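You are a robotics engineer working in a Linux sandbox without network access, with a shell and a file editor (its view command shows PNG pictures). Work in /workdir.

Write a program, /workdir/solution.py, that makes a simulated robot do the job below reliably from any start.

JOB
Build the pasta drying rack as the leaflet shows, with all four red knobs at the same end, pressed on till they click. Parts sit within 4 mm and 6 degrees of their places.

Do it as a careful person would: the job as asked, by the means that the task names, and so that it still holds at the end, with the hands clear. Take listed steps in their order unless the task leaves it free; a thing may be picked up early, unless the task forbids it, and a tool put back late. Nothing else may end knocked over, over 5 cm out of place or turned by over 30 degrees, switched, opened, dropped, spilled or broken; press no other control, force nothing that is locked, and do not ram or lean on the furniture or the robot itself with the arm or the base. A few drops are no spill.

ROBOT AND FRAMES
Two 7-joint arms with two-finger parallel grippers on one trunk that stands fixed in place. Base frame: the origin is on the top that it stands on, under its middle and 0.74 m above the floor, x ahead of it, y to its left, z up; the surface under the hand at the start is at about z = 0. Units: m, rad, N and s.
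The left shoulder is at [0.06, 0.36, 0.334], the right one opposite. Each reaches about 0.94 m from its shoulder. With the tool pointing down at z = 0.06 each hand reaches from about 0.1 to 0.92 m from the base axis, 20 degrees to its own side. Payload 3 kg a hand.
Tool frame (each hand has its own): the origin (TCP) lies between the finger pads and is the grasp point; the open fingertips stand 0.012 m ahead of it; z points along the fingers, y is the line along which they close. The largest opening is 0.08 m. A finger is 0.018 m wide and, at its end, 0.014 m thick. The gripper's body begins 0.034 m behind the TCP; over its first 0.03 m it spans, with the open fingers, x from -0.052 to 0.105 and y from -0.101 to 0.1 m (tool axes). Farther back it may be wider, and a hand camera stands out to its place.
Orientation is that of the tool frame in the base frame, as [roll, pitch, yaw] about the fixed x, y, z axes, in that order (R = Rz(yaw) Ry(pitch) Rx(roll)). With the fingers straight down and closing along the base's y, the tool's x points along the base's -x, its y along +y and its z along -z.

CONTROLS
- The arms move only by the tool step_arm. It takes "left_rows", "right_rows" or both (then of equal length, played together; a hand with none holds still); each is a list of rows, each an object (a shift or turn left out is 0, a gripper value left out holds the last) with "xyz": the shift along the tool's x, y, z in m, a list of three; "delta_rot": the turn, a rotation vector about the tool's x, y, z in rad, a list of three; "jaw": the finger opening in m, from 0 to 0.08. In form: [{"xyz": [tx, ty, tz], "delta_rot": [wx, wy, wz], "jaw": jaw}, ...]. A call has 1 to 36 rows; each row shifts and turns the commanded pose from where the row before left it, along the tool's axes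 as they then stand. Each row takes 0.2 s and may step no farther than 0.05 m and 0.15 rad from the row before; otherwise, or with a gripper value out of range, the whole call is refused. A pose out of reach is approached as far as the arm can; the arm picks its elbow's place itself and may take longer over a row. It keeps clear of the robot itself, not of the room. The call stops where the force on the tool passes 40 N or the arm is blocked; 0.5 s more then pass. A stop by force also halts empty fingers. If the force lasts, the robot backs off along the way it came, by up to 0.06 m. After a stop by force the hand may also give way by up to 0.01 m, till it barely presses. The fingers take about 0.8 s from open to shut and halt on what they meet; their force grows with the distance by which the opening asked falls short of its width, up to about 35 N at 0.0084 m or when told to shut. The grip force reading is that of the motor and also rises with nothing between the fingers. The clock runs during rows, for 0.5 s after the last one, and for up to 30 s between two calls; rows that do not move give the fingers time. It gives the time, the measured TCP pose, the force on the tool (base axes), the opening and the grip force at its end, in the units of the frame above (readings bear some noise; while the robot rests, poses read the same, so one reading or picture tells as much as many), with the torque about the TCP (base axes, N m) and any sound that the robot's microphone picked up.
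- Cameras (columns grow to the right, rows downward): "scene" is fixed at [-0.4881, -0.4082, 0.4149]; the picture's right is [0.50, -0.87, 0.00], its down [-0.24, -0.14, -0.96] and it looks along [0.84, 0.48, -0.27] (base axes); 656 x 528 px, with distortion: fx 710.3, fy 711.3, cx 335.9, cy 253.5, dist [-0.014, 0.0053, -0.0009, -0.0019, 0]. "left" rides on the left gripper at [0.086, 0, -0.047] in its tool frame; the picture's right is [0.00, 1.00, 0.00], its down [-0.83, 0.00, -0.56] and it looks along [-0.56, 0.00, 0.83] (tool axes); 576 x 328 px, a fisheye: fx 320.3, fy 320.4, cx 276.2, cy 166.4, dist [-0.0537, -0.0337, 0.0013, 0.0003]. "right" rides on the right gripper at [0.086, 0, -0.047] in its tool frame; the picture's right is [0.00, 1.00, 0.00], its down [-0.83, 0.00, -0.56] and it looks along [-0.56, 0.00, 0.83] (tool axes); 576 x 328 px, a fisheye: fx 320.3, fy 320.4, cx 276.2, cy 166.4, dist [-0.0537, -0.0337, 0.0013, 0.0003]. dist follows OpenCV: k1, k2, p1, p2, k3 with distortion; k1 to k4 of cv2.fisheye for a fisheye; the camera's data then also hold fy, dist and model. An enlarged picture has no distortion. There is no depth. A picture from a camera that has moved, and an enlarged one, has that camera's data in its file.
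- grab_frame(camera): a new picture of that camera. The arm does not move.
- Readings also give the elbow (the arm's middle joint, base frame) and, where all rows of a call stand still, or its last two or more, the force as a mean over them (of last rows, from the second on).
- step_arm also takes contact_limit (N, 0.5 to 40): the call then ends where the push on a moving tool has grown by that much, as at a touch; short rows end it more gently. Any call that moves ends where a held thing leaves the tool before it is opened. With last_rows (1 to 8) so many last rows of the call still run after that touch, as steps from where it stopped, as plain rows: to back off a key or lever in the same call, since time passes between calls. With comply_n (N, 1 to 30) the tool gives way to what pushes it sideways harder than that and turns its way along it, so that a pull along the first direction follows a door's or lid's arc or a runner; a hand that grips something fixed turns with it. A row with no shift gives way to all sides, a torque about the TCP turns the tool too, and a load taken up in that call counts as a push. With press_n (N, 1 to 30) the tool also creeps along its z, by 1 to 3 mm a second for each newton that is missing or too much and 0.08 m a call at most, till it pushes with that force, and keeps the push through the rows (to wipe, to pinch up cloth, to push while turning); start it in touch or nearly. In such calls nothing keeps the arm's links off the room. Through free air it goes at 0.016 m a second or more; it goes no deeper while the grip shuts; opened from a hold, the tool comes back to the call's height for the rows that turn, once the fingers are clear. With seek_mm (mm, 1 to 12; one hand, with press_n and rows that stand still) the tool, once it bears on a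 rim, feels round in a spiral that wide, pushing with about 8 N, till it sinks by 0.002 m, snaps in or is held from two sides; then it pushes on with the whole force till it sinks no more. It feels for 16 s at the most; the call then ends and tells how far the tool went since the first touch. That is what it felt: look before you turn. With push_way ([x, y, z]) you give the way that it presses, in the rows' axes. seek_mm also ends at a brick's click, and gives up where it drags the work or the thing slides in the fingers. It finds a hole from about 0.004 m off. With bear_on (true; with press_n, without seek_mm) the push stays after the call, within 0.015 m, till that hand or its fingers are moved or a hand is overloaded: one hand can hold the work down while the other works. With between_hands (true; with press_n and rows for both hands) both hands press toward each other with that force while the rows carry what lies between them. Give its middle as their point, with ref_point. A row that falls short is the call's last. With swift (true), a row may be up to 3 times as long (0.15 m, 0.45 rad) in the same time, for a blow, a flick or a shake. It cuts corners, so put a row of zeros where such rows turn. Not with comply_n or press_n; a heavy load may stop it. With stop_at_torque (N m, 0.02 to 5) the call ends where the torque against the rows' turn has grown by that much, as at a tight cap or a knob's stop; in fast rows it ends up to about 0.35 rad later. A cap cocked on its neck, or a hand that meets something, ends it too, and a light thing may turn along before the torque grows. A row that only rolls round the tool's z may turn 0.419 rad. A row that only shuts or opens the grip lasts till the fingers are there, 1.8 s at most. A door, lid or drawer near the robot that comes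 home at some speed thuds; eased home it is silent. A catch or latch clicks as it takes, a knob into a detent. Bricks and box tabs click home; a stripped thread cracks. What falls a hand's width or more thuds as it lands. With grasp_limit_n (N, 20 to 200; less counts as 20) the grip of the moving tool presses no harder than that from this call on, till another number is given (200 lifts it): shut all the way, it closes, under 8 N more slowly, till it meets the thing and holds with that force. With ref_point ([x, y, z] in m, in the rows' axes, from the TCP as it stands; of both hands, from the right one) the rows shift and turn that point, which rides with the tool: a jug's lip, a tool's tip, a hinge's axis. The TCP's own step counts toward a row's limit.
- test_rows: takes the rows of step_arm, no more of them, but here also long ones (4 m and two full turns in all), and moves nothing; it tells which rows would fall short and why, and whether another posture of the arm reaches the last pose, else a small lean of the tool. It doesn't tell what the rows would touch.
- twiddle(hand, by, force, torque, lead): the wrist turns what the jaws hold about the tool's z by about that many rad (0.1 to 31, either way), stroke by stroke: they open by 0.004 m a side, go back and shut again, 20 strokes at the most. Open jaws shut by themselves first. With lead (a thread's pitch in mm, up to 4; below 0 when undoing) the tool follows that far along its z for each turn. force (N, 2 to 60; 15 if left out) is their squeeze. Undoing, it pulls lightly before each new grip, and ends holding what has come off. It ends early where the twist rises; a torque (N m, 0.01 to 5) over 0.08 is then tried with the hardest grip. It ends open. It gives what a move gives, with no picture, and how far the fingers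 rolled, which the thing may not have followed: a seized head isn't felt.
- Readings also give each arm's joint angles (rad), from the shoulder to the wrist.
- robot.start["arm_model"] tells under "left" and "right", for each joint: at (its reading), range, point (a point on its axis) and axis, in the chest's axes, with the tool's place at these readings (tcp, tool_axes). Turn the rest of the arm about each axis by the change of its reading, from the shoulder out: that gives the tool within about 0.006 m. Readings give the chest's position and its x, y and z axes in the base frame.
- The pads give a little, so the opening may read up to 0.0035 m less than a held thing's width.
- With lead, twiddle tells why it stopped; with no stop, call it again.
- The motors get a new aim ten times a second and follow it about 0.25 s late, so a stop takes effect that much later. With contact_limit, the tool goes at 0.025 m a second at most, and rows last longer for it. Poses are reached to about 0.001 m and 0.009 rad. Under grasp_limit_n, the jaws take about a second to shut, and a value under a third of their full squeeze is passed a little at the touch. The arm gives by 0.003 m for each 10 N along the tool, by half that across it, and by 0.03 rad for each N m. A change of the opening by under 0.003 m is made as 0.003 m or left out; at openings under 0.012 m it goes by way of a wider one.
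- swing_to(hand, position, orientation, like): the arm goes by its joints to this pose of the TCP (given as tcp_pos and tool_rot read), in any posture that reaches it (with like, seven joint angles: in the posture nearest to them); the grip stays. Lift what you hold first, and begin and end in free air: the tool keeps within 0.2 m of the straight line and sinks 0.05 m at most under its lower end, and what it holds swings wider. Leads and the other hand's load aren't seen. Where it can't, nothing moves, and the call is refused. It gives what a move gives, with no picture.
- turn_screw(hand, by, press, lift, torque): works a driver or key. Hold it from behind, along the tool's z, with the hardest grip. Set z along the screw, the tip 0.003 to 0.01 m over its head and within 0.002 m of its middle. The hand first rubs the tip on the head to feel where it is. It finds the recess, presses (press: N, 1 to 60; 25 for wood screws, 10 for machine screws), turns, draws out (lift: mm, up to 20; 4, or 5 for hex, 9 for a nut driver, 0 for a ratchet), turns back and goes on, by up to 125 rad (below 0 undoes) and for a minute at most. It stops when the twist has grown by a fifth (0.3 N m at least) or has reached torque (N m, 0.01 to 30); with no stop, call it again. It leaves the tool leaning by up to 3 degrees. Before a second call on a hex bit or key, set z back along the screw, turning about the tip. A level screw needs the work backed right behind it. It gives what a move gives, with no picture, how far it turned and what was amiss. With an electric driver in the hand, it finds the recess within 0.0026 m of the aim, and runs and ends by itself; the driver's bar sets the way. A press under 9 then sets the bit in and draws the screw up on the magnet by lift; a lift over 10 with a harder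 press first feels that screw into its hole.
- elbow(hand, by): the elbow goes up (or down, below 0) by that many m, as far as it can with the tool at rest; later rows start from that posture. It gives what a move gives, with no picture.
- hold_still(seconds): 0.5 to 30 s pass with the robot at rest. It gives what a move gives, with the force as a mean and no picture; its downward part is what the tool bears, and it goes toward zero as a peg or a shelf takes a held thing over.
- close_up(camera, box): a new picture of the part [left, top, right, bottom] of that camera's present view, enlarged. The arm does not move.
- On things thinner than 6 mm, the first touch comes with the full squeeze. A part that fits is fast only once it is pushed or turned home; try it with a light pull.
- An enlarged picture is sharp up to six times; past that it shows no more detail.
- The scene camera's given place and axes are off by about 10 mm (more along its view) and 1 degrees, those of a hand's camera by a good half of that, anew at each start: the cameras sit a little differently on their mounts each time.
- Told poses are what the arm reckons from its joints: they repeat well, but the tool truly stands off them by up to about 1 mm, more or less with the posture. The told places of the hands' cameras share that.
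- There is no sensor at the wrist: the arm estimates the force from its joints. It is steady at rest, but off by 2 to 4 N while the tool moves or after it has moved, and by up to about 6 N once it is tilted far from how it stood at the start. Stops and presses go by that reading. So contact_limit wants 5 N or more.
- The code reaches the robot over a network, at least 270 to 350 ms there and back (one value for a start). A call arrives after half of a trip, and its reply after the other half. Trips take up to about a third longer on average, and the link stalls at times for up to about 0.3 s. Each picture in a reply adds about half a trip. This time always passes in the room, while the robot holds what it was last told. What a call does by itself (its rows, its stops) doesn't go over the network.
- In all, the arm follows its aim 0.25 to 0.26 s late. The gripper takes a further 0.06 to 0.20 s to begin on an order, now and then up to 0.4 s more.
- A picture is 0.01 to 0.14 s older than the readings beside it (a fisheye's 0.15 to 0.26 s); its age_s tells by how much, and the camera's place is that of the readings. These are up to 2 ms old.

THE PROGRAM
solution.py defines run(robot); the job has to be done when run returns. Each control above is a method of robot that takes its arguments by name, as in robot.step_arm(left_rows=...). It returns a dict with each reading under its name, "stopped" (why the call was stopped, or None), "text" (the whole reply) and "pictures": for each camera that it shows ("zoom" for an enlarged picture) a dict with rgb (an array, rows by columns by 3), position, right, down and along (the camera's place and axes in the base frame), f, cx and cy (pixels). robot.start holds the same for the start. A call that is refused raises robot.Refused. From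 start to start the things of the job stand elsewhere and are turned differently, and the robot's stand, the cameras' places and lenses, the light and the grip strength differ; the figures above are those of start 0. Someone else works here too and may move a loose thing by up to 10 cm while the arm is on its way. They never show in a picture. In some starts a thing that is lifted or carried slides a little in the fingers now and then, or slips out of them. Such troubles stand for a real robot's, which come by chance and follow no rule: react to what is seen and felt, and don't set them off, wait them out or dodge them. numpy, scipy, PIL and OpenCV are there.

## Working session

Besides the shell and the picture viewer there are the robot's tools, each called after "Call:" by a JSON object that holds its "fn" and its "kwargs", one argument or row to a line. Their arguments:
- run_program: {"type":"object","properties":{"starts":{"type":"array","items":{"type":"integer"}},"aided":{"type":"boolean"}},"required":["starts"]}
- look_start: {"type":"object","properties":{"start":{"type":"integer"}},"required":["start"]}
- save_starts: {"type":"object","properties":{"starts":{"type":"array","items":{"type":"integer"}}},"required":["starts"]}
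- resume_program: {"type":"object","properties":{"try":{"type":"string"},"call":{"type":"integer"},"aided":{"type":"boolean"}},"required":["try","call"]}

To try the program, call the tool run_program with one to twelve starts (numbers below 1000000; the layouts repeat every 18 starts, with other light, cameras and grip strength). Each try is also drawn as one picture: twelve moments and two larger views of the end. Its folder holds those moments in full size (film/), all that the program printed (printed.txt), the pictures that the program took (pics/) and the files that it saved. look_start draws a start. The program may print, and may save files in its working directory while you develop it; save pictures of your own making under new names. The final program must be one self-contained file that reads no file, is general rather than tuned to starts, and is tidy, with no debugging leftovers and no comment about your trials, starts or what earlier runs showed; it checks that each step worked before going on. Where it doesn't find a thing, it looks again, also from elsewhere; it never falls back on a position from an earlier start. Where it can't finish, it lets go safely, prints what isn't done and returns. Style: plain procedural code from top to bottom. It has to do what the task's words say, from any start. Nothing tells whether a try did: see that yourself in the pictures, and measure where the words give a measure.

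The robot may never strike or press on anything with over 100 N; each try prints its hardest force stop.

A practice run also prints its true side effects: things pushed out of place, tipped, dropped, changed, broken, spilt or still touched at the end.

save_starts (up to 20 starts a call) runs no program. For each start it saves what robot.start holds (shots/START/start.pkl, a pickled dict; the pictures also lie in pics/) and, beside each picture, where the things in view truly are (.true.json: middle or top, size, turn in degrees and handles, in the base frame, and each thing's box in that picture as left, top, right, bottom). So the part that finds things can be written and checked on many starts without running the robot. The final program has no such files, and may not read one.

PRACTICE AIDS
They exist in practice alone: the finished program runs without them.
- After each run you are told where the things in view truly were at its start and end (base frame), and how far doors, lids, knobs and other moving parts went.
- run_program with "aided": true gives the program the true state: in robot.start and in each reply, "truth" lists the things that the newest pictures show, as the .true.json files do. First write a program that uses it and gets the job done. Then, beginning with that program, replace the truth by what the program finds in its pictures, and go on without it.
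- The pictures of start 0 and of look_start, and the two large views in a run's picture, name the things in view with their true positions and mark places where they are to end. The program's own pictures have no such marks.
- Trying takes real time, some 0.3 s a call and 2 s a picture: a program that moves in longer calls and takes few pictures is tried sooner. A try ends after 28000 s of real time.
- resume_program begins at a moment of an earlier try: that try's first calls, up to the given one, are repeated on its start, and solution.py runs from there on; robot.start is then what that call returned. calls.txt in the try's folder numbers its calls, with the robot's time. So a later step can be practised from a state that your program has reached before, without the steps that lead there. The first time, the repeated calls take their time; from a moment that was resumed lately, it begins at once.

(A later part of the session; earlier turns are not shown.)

```bash
cd /workdir && ls && wc -l src/*.py && cat src/a_geom.py src/b_motion.py
```

```text
__pycache__
build.sh
dev
kin.sh
pics
res.sh
runs
shots
solution.py
src
start0
tmp
tr.sh
  218 src/a_geom.py
  240 src/b_motion.py
  210 src/c_vision.py
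  209 src/d_find.py
  242 src/e_handle.py
   65 src/f_base.py
  193 src/g_upright.py
   20 src/y_begin.py
   77 src/z_run.py
 1474 total
"""Builds the pasta drying rack in the leaflet's order: base, uprights, tray, rods, knobs.

Parts are found with the hand cameras by fitting models of their edges. The right hand sets
the base, the uprights, the tray and the knobs; the left hand threads the rods. While one hand
fits a part, the other one watches or backs it.

Poses are 4 x 4 matrices in the robot's base frame; angles in arguments are in degrees.
"""
from contextlib import suppress
from itertools import islice, product
from types import SimpleNamespace

import cv2
import numpy as np
from numpy.linalg import inv, norm
from scipy.ndimage import gaussian_filter1d
from scipy.spatial.distance import cdist
from scipy.spatial.transform import Rotation

HANDS = ('left', 'right')
OTHER = {'left': 'right', 'right': 'left'}
SIDE = {'left': 1, 'right': -1}
OPEN = 0.08

S = SimpleNamespace()  # the robot, its readings and what is known of the table; see begin()


class Setback(Exception):
    """A step did not go as it should."""


def require(condition, trouble):
    if not condition:
        raise Setback(trouble)


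# ---------------------------------------------------------------- geometry

def frame(origin=(0, 0, 0), axes=np.eye(3)):
    pose = np.eye(4)
    pose[:3, :3], pose[:3, 3] = axes, origin
    return pose


def shift(x=0., y=0., z=0.):
    return frame((x, y, z))


def rotation(vector):
    return cv2.Rodrigues(np.array(vector, float))[0]


def turn(axis, degrees):
    return frame(axes=rotation(np.eye(3)['xyz'.index(axis)] * np.radians(degrees)))


def twist(six):
    return frame(six[:3], rotation(six[3:6]))


def gap(a, b):
    """The shift and the rotation vector that lead from pose a to pose b."""
    return np.r_[b[:3, 3] - a[:3, 3], cv2.Rodrigues(b[:3, :3] @ a[:3, :3].T)[0].ravel()]


def apply(pose, points):
    return np.asarray(points, float) @ pose[:3, :3].T + pose[:3, 3]


def unit(vectors):
    return vectors / np.maximum(norm(vectors, axis=-1, keepdims=True), 1e-12)


def yaw_of(pose):
    return np.degrees(np.arctan2(pose[1, 0], pose[0, 0]))


def level(origin, yaw):
    return frame(origin) @ turn('z', yaw)


def downward(origin, heading, tilt=0., roll=0.):
    """A tool pose with the fingers down and the camera looking toward heading.

    tilt leans the wrist toward the heading, roll leans it to the right of the heading.
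    """
    return level(origin, heading) @ turn('x', roll) @ turn('y', 180 + tilt)


def between(a, b, share):
    way = gap(a, b) * share
    return frame(a[:3, 3] + way[:3], rotation(way[3:]) @ a[:3, :3])


# ---------------------------------------------------------------- models of the parts
# An edge sample is a row: point, tangent, the normals of the two faces that meet there, and
# a radius for the outline of a cylinder. A block is a box given by two opposite corners.

def line(a, b, face=(0, 0, 0), other=(0, 0, 0), radius=0., every=0.003, inset=0.0015):
    a, b = np.array(a, float), np.array(b, float)
    length, way = norm(b - a), unit(b - a)
    along = np.linspace(inset, length - inset, max(3, int(length / every)))
    return np.c_[a + along[:, None] * way, np.tile(np.r_[way, face, other, radius], (len(along), 1))]


def circle(x, radius, facing, y=0., hole=False, count=24):
    angle = np.arange(count) * 2 * np.pi / count
    out = np.c_[0 * angle, np.cos(angle), np.sin(angle)]
    face = np.tile([facing, 0, 0], (count, 1))
    return np.c_[(x, y, 0) + radius * out, np.cross([1, 0, 0], out), face, face if hole else out, 0 * angle]


def barrel(start, end, radius, every):
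    return np.vstack([line((start, 0, 0), (end, 0, 0), radius=r, every=every) for r in (radius, -radius)])


def block_edges(block, every=0.003, inset=0.0015):
    corner, axis, lines = np.array(block, float), np.eye(3), []
    for i, s, t in product(range(3), (0, 1), (0, 1)):
        j, k = (i + 1) % 3, (i + 2) % 3
        foot = axis[j] * corner[s, j] + axis[k] * corner[t, k]
        lines.append(line(foot + axis[i] * corner[0, i], foot + axis[i] * corner[1, i],
                          axis[j] * (2 * s - 1), axis[k] * (2 * t - 1), every=every, inset=inset))
    return np.vstack(lines)


def skin(blocks, every=0.013):
    """Points spread over the faces of blocks."""
    points = []
    for low, high in np.array(blocks):
        ticks = [np.linspace(a, b, 2 + int((b - a) / every)) for a, b in zip(low, high)]
        grid = np.array(list(product(*ticks)))
        points.append(grid[((grid == low) | (grid == high)).any(1)])
    return np.vstack(points)


def model(name, blocks, edges, hides=False, glossy=False, every=0.013):
    """A shape. One that hides is taken to block the view; of a glossy one only the colour is trusted."""
    blocks = np.array(blocks)
    low, high = blocks.min((0, 1)), blocks.max((0, 1))
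    return SimpleNamespace(name=name, blocks=blocks, edges=np.vstack(edges), hides=hides, glossy=glossy,
                           skin=skin(blocks, every), middle=(low + high) / 2, radius=norm(high - low) / 2,
                           core=skin(0.6 * blocks + 0.4 * blocks.mean(1, keepdims=True), every / 2))


# The base's origin is the middle of its top; x runs along it, from the heads to the knobs.
BASE_TOP, SLOT_X, SLOT_DEPTH = 0.032, 0.09, 0.022
SLAB = ((-0.1248, -0.0598, -BASE_TOP), (0.1248, 0.0598, -0.0002))
BASE = model('base', [SLAB], [block_edges(SLAB, 0.004)]
             + [line((x + d, -0.02, -0.0002), (x + d, 0.02, -0.0002))
                for x in (-SLOT_X, SLOT_X) for d in (-0.0068, 0.0068)], hides=True)

# An upright's origin is the middle of its row of holes; x runs through them.
HOLES, POST = (-0.066, -0.022, 0.022, 0.066), 0.15
BAR = ((-0.006, -0.085, -0.018), (0.006, 0.085, 0.018))
LEG = ((-0.006, -0.02, -POST + 0.0003), (0.006, 0.02, -0.018))
T_EDGES = np.vstack([block_edges(BAR), block_edges(LEG)])
UPRIGHT = model('upright', [BAR, LEG],
                [T_EDGES[(abs(T_EDGES[:, 2] + 0.018) > 1e-4) | (abs(T_EDGES[:, 1]) > 0.021)]]
                + [circle(0.006 * s, 0.0055, s, y, True, 16) for s in (-1, 1) for y in HOLES], hides=True)

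# The tray's origin is the middle of its underside.
TRAY_HEIGHT = 0.016
PAN = ((-0.065, -0.025, 0.0005), (0.065, 0.025, TRAY_HEIGHT - 0.0005))
RIM = [(0.0647 * x, 0.0247 * y, 0.0151) for x, y in ((1, 1), (-1, 1), (-1, -1), (1, -1))]
TRAY = model('tray', [PAN], [line(RIM[i - 1], RIM[i], inset=0.007) for i in range(4)], glossy=True)

# A rod's origin is the shoulder under its head; x runs to its tip.
SHAFT, HEAD = 0.206, 0.016
ROD = model('rod', [((0, -0.005, -0.005), (SHAFT, 0.005, 0.005)), ((-HEAD, -0.009, -0.009), (0, 0.009, 0.009))],
            [barrel(0.004, SHAFT - 0.002, 0.005, 0.003), barrel(0.003 - HEAD, 0, 0.0093, 0.001),
             circle(0, 0.0093, 1), circle(-HEAD, 0.0063, -1), circle(SHAFT, 0.003, 1, count=16)])

# A knob's origin is its middle; x runs from its mouth to its closed end.
KNOB_HALF, KNOB_RADIUS = 0.01, 0.011
KNOB = model('knob', [((-KNOB_HALF, -0.01, -0.01), (KNOB_HALF, 0.01, 0.01))],
             [barrel(-KNOB_HALF, 0.007, KNOB_RADIUS, 0.001), circle(-KNOB_HALF, KNOB_RADIUS, -1, count=48),
              circle(KNOB_HALF, 0.008, 1, count=32), circle(-KNOB_HALF, 0.006, -1, hole=True)])

# The leaflet's origin is the middle of its foot; x runs along the foot and the sheet leans toward y.
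LEAFLET = model('leaflet', [((-0.21, 0.015 * i, 0), (0.21, 0.195, 0.0265 * (i + 1))) for i in range(10)],
                [line((x, 0, 0), end, every=0.006) for x in (-0.21, 0.21) for end in ((0, 0, 0), (x, 0.15, 0.265))],
                every=0.06)

# The hand in its tool frame: palm, the boxes on its back and front, and a finger's sharp edges.
BODY = [((-0.021, -0.102, -0.1), (0.021, 0.102, -0.035)), ((-0.052, -0.018, -0.082), (-0.021, 0.018, -0.044)),
        ((0.07, -0.014, -0.082), (0.105, 0.014, -0.047)), ((0.021, -0.006, -0.1), (0.07, 0.006, -0.065)),
        ((-0.04, -0.09, -0.13), (0.04, 0.09, -0.1))]
BODY_SKIN = skin(BODY)
FINGER_LINES = 1e-3 * np.array([
    [(8.96, 9.47, 7.18), (9.23, 9.39, -7.59)], [(9.11, 14.26, 7.51), (9.33, 14.3, -7.98)],
    [(9.42, 16.23, -6.84), (10.56, 24.52, -21.03)], [(7.76, 2.24, 10.9), (8.43, 10.08, 10.5)],
    [(-6.5, 1.38, -6.18), (-6.81, 7.38, -6.2)], [(10.87, 10.79, -22.84), (10.65, 15.15, -22.58)]])


def finger_edges(opening):
    return np.vstack([line(*((ends + (0, opening / 2, 0)) * (1, side, 1)), every=0.0008, inset=0.0012)
                      for ends in FINGER_LINES for side in (-1, 1)])


def finger_blocks(opening):
    finger = np.array([((-0.009, 0, -0.008), (0.009, 0.0145, 0.011)),
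                       ((-0.01, 0.008, -0.016), (0.01, 0.021, -0.008)),
                       ((-0.0105, 0.01, -0.035), (0.0105, 0.026, -0.016))]) + (0, opening / 2, 0)
    return np.vstack([finger, np.sort(finger * (1, -1, 1), axis=1)])


def placed_blocks(items):
    """For (blocks, pose) pairs: each block's transform from the base frame, and its half size."""
    into = [inv(pose @ frame((low + high) / 2)) for blocks, pose in items for low, high in blocks]
    half = [(high - low) / 2 for blocks, pose in items for low, high in blocks]
    return np.reshape(into, (-1, 4, 4)), np.reshape(half, (-1, 1, 3))


def in_blocks(into, points):
    return points @ into[:, :3, :3].transpose(0, 2, 1) + into[:, None, :3, 3]


# ---------------------------------------------------------------- readings

def call(control, **arguments):
    try:
        reply = getattr(S.robot, control)(**arguments)
    except S.robot.Refused as refusal:
        raise Setback(f'{control} was refused ({refusal})') from refusal
    S.read.update(reply)
    S.heard += [row for row in reply['text'].split('\n') if row.startswith('heard')]
    return reply


def tool(hand):
    return frame(S.read[hand + '_tcp_pos'], Rotation.from_euler('xyz', S.read[hand + '_tool_rot']).as_matrix())


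def joints(hand):
    return np.array(S.read[hand + '_joint angles'])


def opening(hand):
    return S.read[hand + '_gripper_width']


def force(hand):
    return np.array(S.read[hand + '_wrist_force'])


def note(shape, pose):
    """Enters a thing in the list of what stands on the table."""
    thing = SimpleNamespace(shape=shape, pose=pose, fitted=False)
    S.things.append(thing)
    return thing


def enlist(thing, where):
    """Counts a thing as a fitted part of the rack."""
    thing.fitted, S.rack[thing.shape.name, where] = True, thing


def forget(thing):
    S.things = [other for other in S.things if other is not thing]


def hand_blocks(hand):
    return np.vstack([BODY, finger_blocks(opening(hand))]), tool(hand)


# ---------------------------------------------------------------- reach and clearance

def forward(hand, angles):
    """The tool's pose, and a point on each joint's axis with that axis, at these joint angles."""
    arm, pose, points, axes = S.arm[hand], S.chest, [], []
    for axis, point, angle in zip(arm.axes, arm.points, angles - arm.at):
        points.append(apply(pose, point))
        axes.append(pose[:3, :3] @ axis)
        spin = rotation(axis * angle)
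        pose = pose @ frame(point - spin @ point, spin)
    return pose @ arm.tool, np.array(points), np.array(axes)


def posture(hand, goal, angles=None):
    """Joint angles with the elbow up that reach the goal with some room to spare, or None."""
    low, high = S.arm[hand].low, S.arm[hand].high
    if angles is None:
        wrist = apply(goal, (0, 0, -0.2)) - S.arm[hand].points[0]
        bearing, heading = np.arctan2(wrist[1], wrist[0]), np.arctan2(-goal[0, 1], goal[1, 1])
        middle = (low[6] + high[6]) / 2
        roll = (SIDE[hand] * (heading - bearing) - middle + np.pi) % (2 * np.pi) - np.pi + middle
        angles = np.array([-SIDE[hand] * bearing, -0.3, 0, 2.3, 0, 1.1, roll])
    for step in range(40):
        pose, points, axes = forward(hand, angles)
        error = gap(pose, goal)
        if step > 8 and norm(error) < 2e-4:
            return angles if norm((points[4] - points[0])[:2]) > 0.16 or points[4][2] > 0.5 else None
        jacobian = np.vstack([np.cross(axes, pose[:3, 3] - points).T, axes.T])
        inverse = jacobian.T @ inv(jacobian @ jacobian.T + 1e-4 * np.eye(6))
        wish = np.maximum(0, low + 0.3 - angles) - np.maximum(0, angles - high + 0.3)
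        wish[2] -= 0.3 * angles[2]
        change = inverse @ error + (step < 8) * (wish - inverse @ jacobian @ wish)
        angles = np.clip(angles + change * 0.4 / max(0.4, abs(change).max()), low, high)
    return None


def arm_balls(hand, pose, points, axes):
    """Middles and radii of balls that cover an arm from its foot to the hand's flange."""
    shoulder, elbow, wrist, forearm = points[0], points[3], points[4], -SIDE[hand] * axes[4]
    links = ((shoulder * (1, 1, 0.2), shoulder, 0.075),
             (shoulder - 0.07 * axes[1], shoulder + 0.07 * axes[1], 0.065),
             (shoulder, points[2], 0.07),
             (elbow - 0.055 * axes[3], elbow + 0.055 * axes[3], 0.062),
             (wrist - 0.33 * forearm, wrist, 0.06),
             (wrist - 0.2 * forearm, wrist - 0.08 * SIDE[hand] * axes[5], 0.055),
             (apply(pose, (0, 0, -0.14)), apply(pose, (0, 0, -0.26)), 0.052))
    return np.vstack([np.linspace(a, b, 5) for a, b, _ in links]), np.repeat([link[2] for link in links], 5)


def surroundings(hand, apart=()):
    """What this hand has to keep off, apart from the things named."""
    other = OTHER[hand]
    items = [(thing.shape.blocks, thing.pose) for thing in S.things if not any(thing is a for a in apart)]
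    items.append(hand_blocks(other))
    if S.held[other]:
        items.append((S.held[other].shape.blocks, tool(other) @ S.held[other].pose))
    return placed_blocks(items) + arm_balls(other, *forward(other, joints(other)))


def clearance(hand, angles, around, jaw, load=None):
    """The least distance of the arm, the hand and its load from their surroundings."""
    into, half, other_balls, other_radii = around
    pose, points, axes = forward(hand, angles)
    balls, radii = arm_balls(hand, pose, points, axes)
    ends = [BODY_SKIN, skin(finger_blocks(jaw), 0.02)] + ([apply(load.pose, load.shape.skin)] if load else [])
    ends = apply(pose, np.vstack(ends))
    middles, sizes = np.vstack([ends, balls[15:]]), np.r_[np.zeros(len(ends)), radii[15:]]
    beyond = abs(in_blocks(into, middles)) - half
    to_things = norm(np.maximum(beyond, 0), axis=2) + np.minimum(beyond.max(2), 0) - sizes
    to_other = cdist(other_balls, middles) - other_radii[:, None] - sizes - 0.015
    to_own = cdist(balls[:10], ends) - radii[:10, None]
    to_mast = norm(middles[:, :2], axis=1) - sizes - 0.01
    to_bounds = np.c_[S.table_high - middles, middles - S.table_low] - sizes[:, None]
    return min(distances.min(initial=1) for distances in (to_things, to_other, to_own, to_mast, to_bounds))


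def reachable(hand, poses, jaw, apart=(), margin=0.001, load=None):
    """Whether the hand can stand at each of these poses in turn without touching anything."""
    around, angles = surroundings(hand, apart), None
    for pose in poses:
        angles = posture(hand, pose, angles)
        if angles is None or clearance(hand, angles, around, jaw, load) < margin:
            return False
    return True


# ---------------------------------------------------------------- moving

def rows_between(a, b, step, spin):
    way = gap(a, b)
    count = int(np.ceil(max(1, norm(way[:3]) / step, norm(way[3:]) / spin)))
    poses = [between(a, b, i / count) for i in range(count + 1)]
    steps = [gap(frame(), inv(p) @ q) for p, q in zip(poses, poses[1:])]
    return [{'xyz': six[:3].tolist(), 'delta_rot': six[3:].tolist()} for six in steps]


def move(hand, *poses, step=0.02, spin=0.13, **options):
    """Goes straight through these poses; tells whether it got to the last one."""
    rows = sum((rows_between(a, b, step, spin) for a, b in zip((S.aim[hand],) + poses, poses)), [])
    for first in range(0, len(rows), 36):
        if call('step_arm', **{hand + '_rows': rows[first:first + 36]}, **options)['stopped']:
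            break
    left_over = gap(tool(hand), poses[-1])
    arrived = not S.read['stopped'] and norm(left_over[:3]) < 0.004 and norm(left_over[3:]) < 0.03
    S.aim[hand] = poses[-1] if arrived else tool(hand)
    return arrived


def slide(hand, way, **options):
    return move(hand, frame(way) @ S.aim[hand], **options)


def slide_both(rows=1, **ways):
    call('step_arm', **{hand + '_rows': [{'xyz': (way @ S.aim[hand][:3, :3] / rows).tolist()}] * rows
                        for hand, way in ways.items()})
    S.aim = {hand: tool(hand) if S.read['stopped'] else frame(way) @ S.aim[hand] for hand, way in ways.items()}


def set_jaw(hand, width):
    call('step_arm', **{hand + '_rows': [{'jaw': width}]})
    return opening(hand)


def swing(hand, goal, angles):
    try:
        call('swing_to', hand=hand, position=goal[:3, 3].tolist(), like=angles.tolist(),
             orientation=Rotation.from_matrix(goal[:3, :3]).as_euler('xyz').tolist())
    except Setback:
        return False
    S.aim[hand] = tool(hand) if S.read['stopped'] else goal
    return not S.read['stopped']


def rest_pose(hand):
    return downward((0.38, np.clip(0.47 * SIDE[hand], S.table_low[1] + 0.14, S.table_high[1] - 0.14), 0.38), 0)


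def ladder(hand, pose, angles, room):
    """Rungs (pose, joint angles, clearance) by which the hand can climb from a pose into the open."""
    rungs = [(pose, angles, room(angles))]
    while len(rungs) < 14 and rungs[-1][0][2, 3] < 0.5:
        pose, angles, clear = rungs[-1]
        for way in ((0, 0, 1), (1, 0, 1), (-1, 0, 1), (0, -SIDE[hand], 1), (0, SIDE[hand], 1), (1, 0, 0)):
            step = frame(0.035 * unit(np.array(way))) @ pose
            bent = posture(hand, step, angles)
            if bent is not None and room(bent) > min(0.015, max(clear, rungs[0][2]) - 0.001):
                rungs.append((step, bent, room(bent)))
                break
        else:
            break
    return rungs


def route(hand, goal, jaw):
    """The rungs up from the hand's place and down to the goal between which it can swing, or None."""
    around, end = surroundings(hand), posture(hand, goal)
    if end is None:
        return None

    def room(angles):
        return clearance(hand, angles, around, jaw, S.held[hand])

    def clear(first, last):
        length = abs(last[1] - first[1]).max()
        shares = sorted(np.linspace(0, 1, 2 + int(length / 0.07))[1:-1], key=lambda share: share * 8.1 % 1)
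        return all(room(first[1] + share * (last[1] - first[1])) + 0.002
                   > min(0.017, first[2] + 0.02 * length * share, last[2] + 0.02 * length * (1 - share))
                   for share in shares)

    up, down = ladder(hand, S.aim[hand], joints(hand), room), ladder(hand, goal, end, room)
    for i, j in sorted(product(range(len(up)), range(len(down))), key=sum):
        if min(up[i][2], down[j][2]) > 0.008 and clear(up[i], down[j]):
            return up[:i + 1], down[j::-1]
    return None


def travel(hand, goal, detour=True):
    """Takes the hand through free air to the goal, by way of its rest if need be; tells whether it got there."""
    way = route(hand, goal, opening(hand))
    if way is None:
        return detour and park(hand) and travel(hand, goal, False)
    up, down = ([rung[0] for rung in rungs[1:]] for rungs in way)
    arrived = ((not up or move(hand, *up, step=0.04)) and swing(hand, *way[1][0][:2])
               and (not down or move(hand, *down)))
    S.haven[hand] = S.aim[hand]
    return arrived


def park(hand):
    return norm(gap(tool(hand), rest_pose(hand))) < 0.03 or travel(hand, rest_pose(hand), False)
```

```bash
cd /workdir && cat src/c_vision.py src/d_find.py
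```

```text
# ---------------------------------------------------------------- pictures

def told_pose(picture):
    axes = np.c_[picture['right'], picture['down'], picture['along']]
    return frame(picture['position'], Rotation.from_matrix(axes).as_matrix())


def exact_tool(hand, picture=None):
    """The tool's pose by way of its camera's told place, which bears less noise than the readings."""
    told = told_pose(picture or call('grab_frame', camera=hand)['pictures'][hand])
    mounts = S.mounts[hand]
    mounts[tuple(np.round(joints(hand), 1))] = inv(tool(hand)) @ told
    mean = np.mean(list(mounts.values()), axis=0)
    return told @ inv(frame(mean[:3, 3], Rotation.from_matrix(mean[:3, :3]).as_matrix()))


def snap(hand, point, half):
    """An undistorted close-up from this hand that reaches half to either side of the point."""
    lens = S.lens[hand]
    height, width = lens['rgb'].shape[:2]
    seen = apply(inv(tool(hand) @ S.eye[hand]), point)
    ends = (seen[:2] + [(-half, 0), (half, 0)]) / max(seen[2], 0.02)
    matrix = np.array([[lens['f'], 0, lens['cx']], [0, lens['fy'], lens['cy']], [0, 0, 1]])
    ends = cv2.fisheye.distortPoints(ends[None], matrix, np.array(lens['dist'], float))[0]
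    left, row = int(np.clip(ends[0, 0], 0, width - 40)), int(np.clip(ends[:, 1].mean(), 8, height - 8))
    box = [left, row - 8, int(np.clip(ends[1, 0], left + 40, width)), row + 8]
    picture = call('close_up', camera=hand, box=box)['pictures']['zoom']
    pose = exact_tool(hand, picture)
    return SimpleNamespace(rgb=picture['rgb'].astype(np.float32), f=picture['f'], hand=hand, tool=pose,
                           centre=np.array([picture['cx'], picture['cy']]) - 0.5, pose=pose @ S.eye[hand],
                           opening=opening(hand), hands=[hand_blocks(h) for h in HANDS])


def viewpoint(hand, point, heading, elevation, distance):
    """The tool pose whose camera sees the point from that far, toward heading, from that elevation."""
    sight = np.interp(elevation, (30, 90), (42, 20))  # angle of the line of sight off the fingers
    pose = downward((0, 0, 0), heading, elevation - 90 + sight)
    ray = (turn('z', heading) @ turn('y', elevation))[:3, 0]
    pose[:3, 3] = point - distance * ray - apply(pose, S.eye[hand][:3, 3])
    return pose


def look(hand, point, half, stations):
    """A close-up from the first of the stations (heading, elevation, distance) that the hand gets to."""
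    for station in stations:
        pose = viewpoint(hand, np.array(point), *station)
        if reachable(hand, [pose], opening(hand), margin=0.015, load=S.held[hand]) and travel(hand, pose):
            return snap(hand, point, half)
    raise Setback(f'the {hand} hand found no place to look from')


def look_down(hand, point, half, distance):
    bearing = np.degrees(np.arctan2(*(np.array(point) - S.arm[hand].points[0])[1::-1]))
    stations = [(bearing / 2 + h, e, distance + d) for d in (0, 0.08, 0.16, 0.24) for e in (90, 100, 75)
                for h in (0, 50, -50)]
    return look(hand, point, half, stations)


def in_hue(picture):
    """The picture without its shadows and highlights."""
    rgb = picture.rgb + 4
    return SimpleNamespace(**{**vars(picture), 'rgb': 400 * rgb / rgb.sum(2, keepdims=True)})


def project(picture, points):
    """Pixels of points given in the camera's frame."""
    return points[..., :2] / np.maximum(points[..., 2:], 1e-3) * picture.f + picture.centre


# ---------------------------------------------------------------- fitting models to edges

WIDE = (0.006, 0.004, 0.002, 0.001)  # how far edges are sought in each round of a fit from a rough guess


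def outline(picture, edges, seen):
    """The samples that face the camera, for a model posed at seen in the camera's frame."""
    toward = unit(inv(seen)[:3, 3] - edges[:, :3])
    points = edges[:, :3] + edges[:, 12:] * unit(np.cross(edges[:, 3:6], toward))
    ahead = apply(seen, points)
    pixels = project(picture, ahead)
    tangents = unit(project(picture, apply(seen, points + 1e-4 * edges[:, 3:6])) - pixels)
    facing = np.maximum((edges[:, 6:9] * toward).sum(1), (edges[:, 9:12] * toward).sum(1)) >= 0
    inside = ((pixels > 4) & (pixels < np.array(picture.rgb.shape[1::-1]) - 5)).all(1)
    keep = facing & inside & (ahead[:, 2] > 0.02)
    return points[keep], pixels[keep], tangents[keep], ahead[keep, 2]


def scan(picture, edges, seen, reach):
    """Colour steps within reach (m) across the model's edges: their offsets (px) and strengths."""
    points, pixels, tangents, depth = outline(picture, edges, seen)
    if len(points) < 8:
        return None
    span = max(2., reach * picture.f / np.median(depth))
    normals, offsets = tangents[:, ::-1] * (-1, 1), np.arange(-span - 3, span + 3, 0.5)
    across = pixels[:, None] + offsets[:, None] * normals[:, None]
    strips = np.array([cv2.remap(picture.rgb, (across + a * tangents[:, None]).astype(np.float32), None,
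                                 cv2.INTER_CUBIC, borderMode=cv2.BORDER_REPLICATE) for a in range(-2, 3)])
    slope = 2 * norm(gaussian_filter1d(strips.mean(0), 1.6, axis=1, order=1), axis=2)
    skew = norm(gaussian_filter1d(strips[3:].sum(0) - strips[:2].sum(0), 1.6, axis=1), axis=2) / 6
    before, here, after = slope[:, :-2], slope[:, 1:-1], slope[:, 2:]
    peak = (here > before) & (here >= after) & (here > np.maximum(2.5, 2 * skew[:, 1:-1]))
    offsets = offsets[1:-1] + peak * 0.25 * (before - after) / np.minimum(before - 2 * here + after, -1e-6)
    return SimpleNamespace(picture=picture, points=points, pixels=pixels, normals=normals, span=span,
                           offsets=offsets, strength=peak * here / (here + 8),
                           near=np.maximum(1.2, 0.0004 * picture.f / depth))


def fit(views, spread, reaches):
    """Fits parameters, expected within spread of zero, to views (picture, edges, parameters -> seen).

    Gives the parameters and the share of the model that lies on edges, in which rare directions count more.
    """
    values, spread = np.zeros(len(spread)), np.maximum(spread, 1e-7)
    for reach in reaches:
        scans = [(scan(picture, edges, place(values), reach), place) for picture, edges, place in views]
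        scans = [(s, place) for s, place in scans if s]
        if not scans:
            return values, 0.

        def offsets(trial):
            return [((project(s.picture, apply(place(trial), s.points)) - s.pixels) * s.normals).sum(1)
                    for s, place in scans]

        for narrow in (0.7, 0.5, 0.35, 0.25):
            now, misses, weights = offsets(values), [], []
            for at, (s, _) in zip(now, scans):
                score = s.strength * np.exp(-0.5 * ((s.offsets - at[:, None]) / max(0.7, s.span * narrow)) ** 2)
                best = np.arange(len(at)), score.argmax(1)
                misses.append(s.offsets[best] - at)
                weights.append(score[best])
            now, misses, weights = map(np.concatenate, (now, misses, weights))
            slopes = np.array([np.concatenate(offsets(values + e)) - now for e in 1e-6 * np.eye(len(values))]) / 1e-6
            weighted = 0.1 * slopes * weights
            values = values + np.linalg.solve(weighted @ slopes.T + np.diag(spread ** -2),
                                              weighted @ misses - values / spread ** 2)
    on_edge = (abs(misses) < np.concatenate([s.near for s, _ in scans])) & (weights > 0)
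    rarity = np.concatenate([1 / (abs(s.normals @ s.normals.T) > 0.8).sum(1) for s, _ in scans])
    return values, (on_edge.mean() + on_edge @ rarity / max(rarity.sum(), 2 * len(scans))) / 2


def in_sight(eye, points, hands, apart=()):
    """Which of the points no hand or known thing hides from a camera at eye."""
    things = [t for t in S.things if t.shape.hides and not any(t is a for a in apart)]
    into, half = placed_blocks(hands + [(t.shape.blocks, t.pose) for t in things])
    eye = in_blocks(into, eye[None, :3, 3])
    rays = in_blocks(into, points) - eye + 1e-9
    a, b = (half - 0.0005 - eye) / rays, (0.0005 - half - eye) / rays
    enter, leave = np.minimum(a, b).max(2), np.maximum(a, b).min(2)
    return ~((enter < leave) & (enter * norm(rays, axis=2) > 0.03) & (enter < 1)).any(0)


def locate(pictures, shape, guess, spread, reaches=(0.004, 0.002, 0.001), apart=(), pointing=0.):
    """Refines a part's pose within spread (three shifts in m, three turns in rad, in its own axes).

    With pointing (rad), the pictures' own poses are corrected too, so that they agree on the part.
    """
    def eye(i, values):
        return pictures[i].pose @ frame(axes=rotation([*values[6 + 2 * i:8 + 2 * i], 0]))

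    itself = note(shape, guess)
    views = [(in_hue(p) if shape.glossy else p,
              shape.edges[in_sight(p.pose, apply(guess, shape.edges[:, :3]), p.hands, apart)],
              lambda values, i=i: inv(eye(i, values)) @ guess @ twist(values)) for i, p in enumerate(pictures)]
    forget(itself)
    values, share = fit(views, np.r_[spread, [pointing] * 2 * len(pictures)], reaches)
    for i, picture in enumerate(pictures):
        picture.pose = eye(i, values)
    return guess @ twist(values), share


# ---------------------------------------------------------------- calibrating the hand cameras

def calibrate_on_fingers(hand):
    """Finds how the camera truly sits on the hand from its view of the fingers at three openings."""
    pictures = []
    for width in (0.012, 0.04, OPEN):
        set_jaw(hand, width)
        pictures.append(snap(hand, apply(tool(hand), (0, 0, -0.005)), 0.035 + width / 2))
    ticks = np.arange(-0.016, 0.0161, 0.0008)
    trials = np.array(list(product(ticks, ticks, ticks[::3])), np.float32)
    score = 0
    for picture in pictures:
        points, _, tangents, _ = outline(picture, finger_edges(picture.opening)[::3], inv(S.eye[hand]))
        smooth = cv2.GaussianBlur(picture.rgb, (0, 0), 0.005 * picture.f)
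        dx, dy = (cv2.Sobel(smooth, -1, *order) for order in ((1, 0), (0, 1)))
        for point, tangent in zip(apply(inv(S.eye[hand]), points), tangents):
            u, v = np.clip(np.rint(project(picture, point - trials)).astype(int), 0, len(smooth) - 1).T
            across = norm(dx[v, u] * tangent[1] - dy[v, u] * tangent[0], axis=1)
            along = norm(dx[v, u] * tangent[0] + dy[v, u] * tangent[1], axis=1)
            score = score + across / (across + 3 * along + 30)
    rough = S.eye[hand] @ frame(trials[score.argmax()])
    views = [(p, finger_edges(p.opening), lambda six: inv(twist(six) @ rough)) for p in pictures]
    six, share = fit(views, [0.005] * 3 + [0.02] * 3, (0.0015, 0.0008, 0.0004))
    require(share > 0.7, f'the {hand} camera does not make out its fingers')
    S.eye[hand] = twist(six) @ rough


def calibrate_on_base(hand):
    """Finds the camera's tilt, which the fingers show poorly, from three views of the base."""
    middle, mount = S.base.pose[:3, 3], S.eye[hand]
    pictures = [look(hand, middle, 0.15, [(heading * h, elevation, d) for d in (0.28, 0.36, 0.44) for h in (1, 0.6)])
                for heading, elevation in ((-80 * SIDE[hand], 55), (0, 90), (80 * SIDE[hand], 80))]
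    views = [(p, BASE.edges[in_sight(p.pose, apply(S.base.pose, BASE.edges[:, :3]), p.hands)],
              lambda values, p=p: inv(p.tool @ twist(values) @ mount) @ S.base.pose @ twist(values[6:]))
             for p in pictures]
    spread = (0.0002, 0.0002, 0.0002, 0.002, 0.008, 0.002, 0.004, 0.004, 0.001, 0.001, 0.001, 0.03)
    values, share = fit(views, spread, WIDE)
    require(share > 0.6, 'the base is not where it was put')
    S.eye[hand], S.base.pose = twist(values) @ mount, S.base.pose @ twist(values[6:])

# ---------------------------------------------------------------- finding things

BOARD = 0.01
EITHER_WAY = (frame(), turn('z', 180))
# How things may rest: length, width and height of the rectangle that shows from above, and the
# poses that the thing can have under it.
RESTS = {
    'base': [(0.25, 0.12, BASE_TOP, [frame()])],
    'upright': [(0.17, 0.012, 0.178, [shift(z=-0.018) @ turn('z', 90)])],
    'tray': [(0.13, 0.05, TRAY_HEIGHT + under, [shift(z=-TRAY_HEIGHT)]) for under in (BOARD, 0, BASE_TOP)],
    'rod': [(SHAFT, 0.01, 0.027, [way @ shift(-SHAFT / 2) for way in EITHER_WAY])],
    'leaflet': [(0.42, 0, 0, EITHER_WAY)]}
REDNESS = {'base': (0.17, 0.7), 'upright': (0.15, 0.7), 'tray': (-0.3, 0.28), 'rod': (0.15, 0.6),
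           'knob': (0.75, 4), 'leaflet': (0.07, 0.35)}
LEAST_SCORE = {'base': 0.85, 'upright': 0.8, 'tray': 0.8, 'rod': 0.55, 'knob': 0.5, 'leaflet': 0.6}
LEAST_SHARE = {'base': 0.7, 'upright': 0.55, 'tray': 0.6, 'rod': 0.42, 'knob': 0.55}
COUNT = {'leaflet': 1, 'base': 1, 'upright': 2, 'tray': 1, 'rod': 4, 'knob': 4}
OVERVIEWS = {'left': ((0.38, 0.42), (0.36, 0.22)), 'right': ((0.36, -0.27), (0.31, -0.03))}
SIDESTEPS = ((0, 0), (0.06, 0.09), (0.03, -0.12), (-0.07, 0.02))


def redness(picture):
    """How much redder than the table each pixel is; a hand's first overview gives the table's colour."""
    rgb = cv2.GaussianBlur(picture.rgb, (0, 0), 1) + 4
    ratio = np.log(rgb[..., 0] / rgb[..., 1])
    return ratio - S.table.setdefault(picture.hand, np.percentile(ratio, 30))


def on_plane(picture, pixels, height):
    """Where the lines of sight through these pixels meet the level plane at that height."""
    rays = np.c_[(np.reshape(pixels, (-1, 2)) - picture.centre) / picture.f, np.ones(np.size(pixels) // 2)]
    rays, eye = rays @ picture.pose[:3, :3].T, picture.pose[:3, 3]
    return eye + rays * (height - eye[2]) / np.minimum(rays[:, 2:], -1e-3)


def rectangles(picture, length, width, height, cell=0.0016):
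    """Scores and level poses of the rectangles of that size, at that height, whose sides show best."""
    middle = on_plane(picture, picture.centre, height)[0]
    size = int(np.clip(1.25 * norm(middle - picture.pose[:3, 3]) * len(picture.rgb) / picture.f / cell, 50, 600))
    lens = np.array([[picture.f, 0, picture.centre[0]], [0, picture.f, picture.centre[1]], [0, 0, 1]])
    grid = cell * np.array([[1, 0, -size / 2], [0, 1, -size / 2], [0, 0, 0], [0, 0, 1 / cell]])
    rgb = cv2.GaussianBlur(picture.rgb, (0, 0), 0.5 * len(picture.rgb) / size)

    def sides(across, along, run, apart):
        edge = cv2.dilate(across / (across + 2 * along + 25), np.ones((3, 1)))
        edge = cv2.blur(edge, (int(run / cell) | 1, 1), borderType=cv2.BORDER_CONSTANT)
        edge = np.pad(edge, ((round(apart / cell / 2),) * 2, (0, 0)))
        return np.sqrt(abs(edge[-size:] * edge[:size]))

    peaks = []
    for yaw in np.arange(0, 180, 1.25):
        plane = level(middle, yaw) @ grid
        top = cv2.warpPerspective(rgb, lens @ (inv(picture.pose) @ plane)[:3], (size, size),
                                  flags=cv2.INTER_LINEAR | cv2.WARP_INVERSE_MAP, borderValue=[np.nan] * 3)
        dx, dy = (np.nan_to_num(np.sqrt(cv2.Sobel(top, -1, *order) ** 2 @ np.ones(3, np.float32)))
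                  for order in ((1, 0), (0, 1)))
        score = cv2.blur(sides(dy, dx, length, width) * (1 + sides(dx.T, dy.T, width, length).T), (3, 3))
        rows, columns = np.nonzero((score == cv2.dilate(score, np.ones((7, 21)))) & (score > 0.35))
        peaks += [(score[r, c], yaw, (plane @ (c, r, 1))[:3]) for r, c in zip(rows, columns)]
    found = []
    for score, yaw, place in sorted(peaks, key=lambda peak: -peak[0]):
        if len(found) < 14 and all(norm(apply(inv(pose), place) * (0.4, 1, 0)) > 0.006 for _, pose in found):
            found.append((score, level(place, yaw)))
    return found


def red_spots(picture, height):
    """Places of knob-sized red spots that are no part of a larger pattern."""
    scale = picture.f / norm(on_plane(picture, picture.centre, height)[0] - picture.pose[:3, 3])

    def blobs(mask, bridge):
        mask = cv2.morphologyEx(mask.astype(np.uint8), cv2.MORPH_CLOSE, np.ones((int(bridge * scale) | 1,) * 2))
        _, labels, stats, middles = cv2.connectedComponentsWithStats(mask)
        return labels, stats[:, cv2.CC_STAT_AREA] / (2 * KNOB_RADIUS * scale) ** 2, middles

    red = redness(picture) > REDNESS['knob'][0]
    labels, areas, _ = blobs(red, 0.024)
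    _, areas, middles = blobs(red & (areas[labels] < 5), 0.005)
    inside = np.minimum(middles, len(red) - middles).min(1) > 0.035 * scale
    return on_plane(picture, middles[inside & (areas > 0.45) & (areas < 2.2)], height)


def guesses(picture, shape):
    """Scores and rough poses at which the picture may show a thing of this shape."""
    if shape is KNOB:
        return [(1, level(place, yaw)) for under in (BOARD, 0) for place in red_spots(picture, KNOB_RADIUS + under)
                for yaw in range(0, 360, 30)]
    if shape is LEAFLET:
        silhouette = 1000 * np.clip(redness(picture), 0.03, 0.09).astype(np.float32)
        picture = SimpleNamespace(**{**vars(picture), 'rgb': np.dstack([silhouette] * 3)})
    return [(score, top @ lie) for *rectangle, lies in RESTS[shape.name]
            for score, top in rectangles(picture, *rectangle) for lie in lies]


def in_own_axes(pose, spread):
    """A spread given in the base frame's axes, as locate() takes it."""
    return np.sqrt(np.reshape(spread, (2, 3)) ** 2 @ pose[:3, :3] ** 2).ravel()


def looks_like(picture, shape, pose):
    """Whether most of a thing at this pose would be in sight, and its colour shows there."""
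    points = apply(pose, shape.core)
    pixels = np.rint(project(picture, apply(inv(picture.pose), points))).astype(int)
    seen = ((pixels >= 0) & (pixels < len(picture.rgb))).all(1) & in_sight(picture.pose, points, picture.hands)
    low, high = REDNESS[shape.name]
    return seen.mean() > 0.6 and low < np.median(redness(picture)[pixels[seen, 1], pixels[seen, 0]]) < high


def vacant(shape, pose):
    """Whether there is room on the table for a thing at this pose."""
    into, half = placed_blocks([(thing.shape.blocks, thing.pose) for thing in S.things])
    depth = (half - abs(in_blocks(into, apply(pose, shape.core)))).min(2).max(0, initial=-1)
    middle = apply(pose, shape.middle)
    on_table = np.minimum(S.table_high - middle, middle - S.table_low)[:2].min() > 0.04 and middle[0] > 0.05
    return on_table and np.mean(depth > -0.002) < 0.2 and depth.max() < 0.007


def detect(pictures, shape):
    """Notes and gives the missing things of this shape, as far as the pictures show them."""
    fits = []
    for picture in pictures:
        for score, guess in guesses(picture, shape):
            if vacant(shape, guess) and looks_like(picture, shape, guess):
                spread = in_own_axes(guess, (0.004, 0.004, 0.002, 0.005, 0.005, 0.2))
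                pose, share = locate([picture], shape, guess, spread, WIDE)
                fits.append((score * share, pose))
    return [note(shape, pose) for score, pose in sorted(fits, key=lambda item: -item[0])
            if score > LEAST_SCORE[shape.name] and missing(shape) and vacant(shape, pose)]


def missing(shape):
    return sum(thing.shape is shape for thing in S.things) < COUNT[shape.name]


def loose(shape):
    return [thing for thing in S.things if thing.shape is shape and not thing.fitted]


def table_edge(picture, start, end, outward):
    """How far the table reaches outward: up to the first long straight edge beyond the line from start to end."""
    grid = np.linspace(start, end, 100) + np.arange(0, 0.6, 0.002)[:, None, None] * outward
    pixels = project(picture, apply(inv(picture.pose), grid)).astype(np.float32)
    top = np.log(cv2.remap(cv2.GaussianBlur(picture.rgb, (0, 0), 1), pixels, None, cv2.INTER_LINEAR) + 10)
    share = (norm(top[6:] - top[:-6], axis=2) > 0.16).mean(1)
    return grid[np.argmax(share > 0.8 * share.max()) + 5, 0]


def measure_table(hand):
    """Finds the table's colour and its edges on this hand's side. The arms keep within the edges."""
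    side = SIDE[hand]
    redness(look_down(hand, (0.38, 0.36 * side, 0) + sidestep(), 0.39, 0.55))
    picture = snap(hand, (0.42, 0.56 * side, 0), 0.42)
    edge = table_edge(picture, (0.05, 0.5 * side, 0), (0.5, 0.5 * side, 0), (0, side, 0))
    (S.table_high if side > 0 else S.table_low)[1] = edge[1] + 0.01 * side
    if side < 0:
        S.table_high[0] = table_edge(picture, (0.55, -0.5, 0), (0.55, -0.2, 0), (1, 0, 0))[0] + 0.01


def sidestep():
    """A shift of the place to look from, which is another one after each look in vain."""
    return np.array([*SIDESTEPS[S.in_vain % len(SIDESTEPS)], 0])


def overviews():
    pictures = []
    for hand in HANDS:
        park(OTHER[hand])
        pictures += [look_down(hand, (x, y, 0) + sidestep(), 0.39, 0.55) for x, y in OVERVIEWS[hand]]
    return pictures


def survey(*shapes):
    """Finds the loose things of these shapes afresh; looks from other places too while some are missing."""
    stale = sum(map(loose, shapes), [])
    for _ in range(3):
        pictures = overviews()
        for thing in stale:
            forget(thing)
        for shape in shapes:
            detect(pictures, shape)
        if not any(map(missing, shapes)):
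            return
        S.in_vain += 1


def examine(hand, thing):
    """Looks closely at a loose thing from two sides; gives it as it stands now."""
    shape, middle = thing.shape, apply(thing.pose, thing.shape.middle)
    half, distance = shape.radius + 0.04, shape.radius + 0.2
    above = look_down(hand, middle, half, distance)
    forget(thing)
    found = detect([above], shape)
    if not found and looks_like(above, shape, thing.pose):
        found = [note(shape, thing.pose)]
    require(found, f'the {shape.name} is gone')
    thing = min(found, key=lambda other: norm(apply(other.pose, shape.middle) - middle))
    across = (yaw_of(thing.pose) + 90 * (shape is not ROD)) % 180 - 90
    stations = [(across + side + h, e, distance + d) for e in (55, 70) for h in (0, 25, -25, 50, -50)
                for d in (0, 0.1) for side in (0, 180)]
    aslant = look(hand, apply(thing.pose, shape.middle), half, stations)
    spread = in_own_axes(thing.pose, (0.003, 0.003, 0.005, 0.02, 0.02, 0.1))
    spread[3] *= shape.name not in ('rod', 'knob')
    thing.pose, share = locate([above, aslant], shape, thing.pose, spread, (0.008, 0.004, 0.002, 0.001),
                               [thing], 0.002)
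    if share < LEAST_SHARE[shape.name]:
        forget(thing)
        raise Setback(f'the {shape.name} is gone')
    return thing
```

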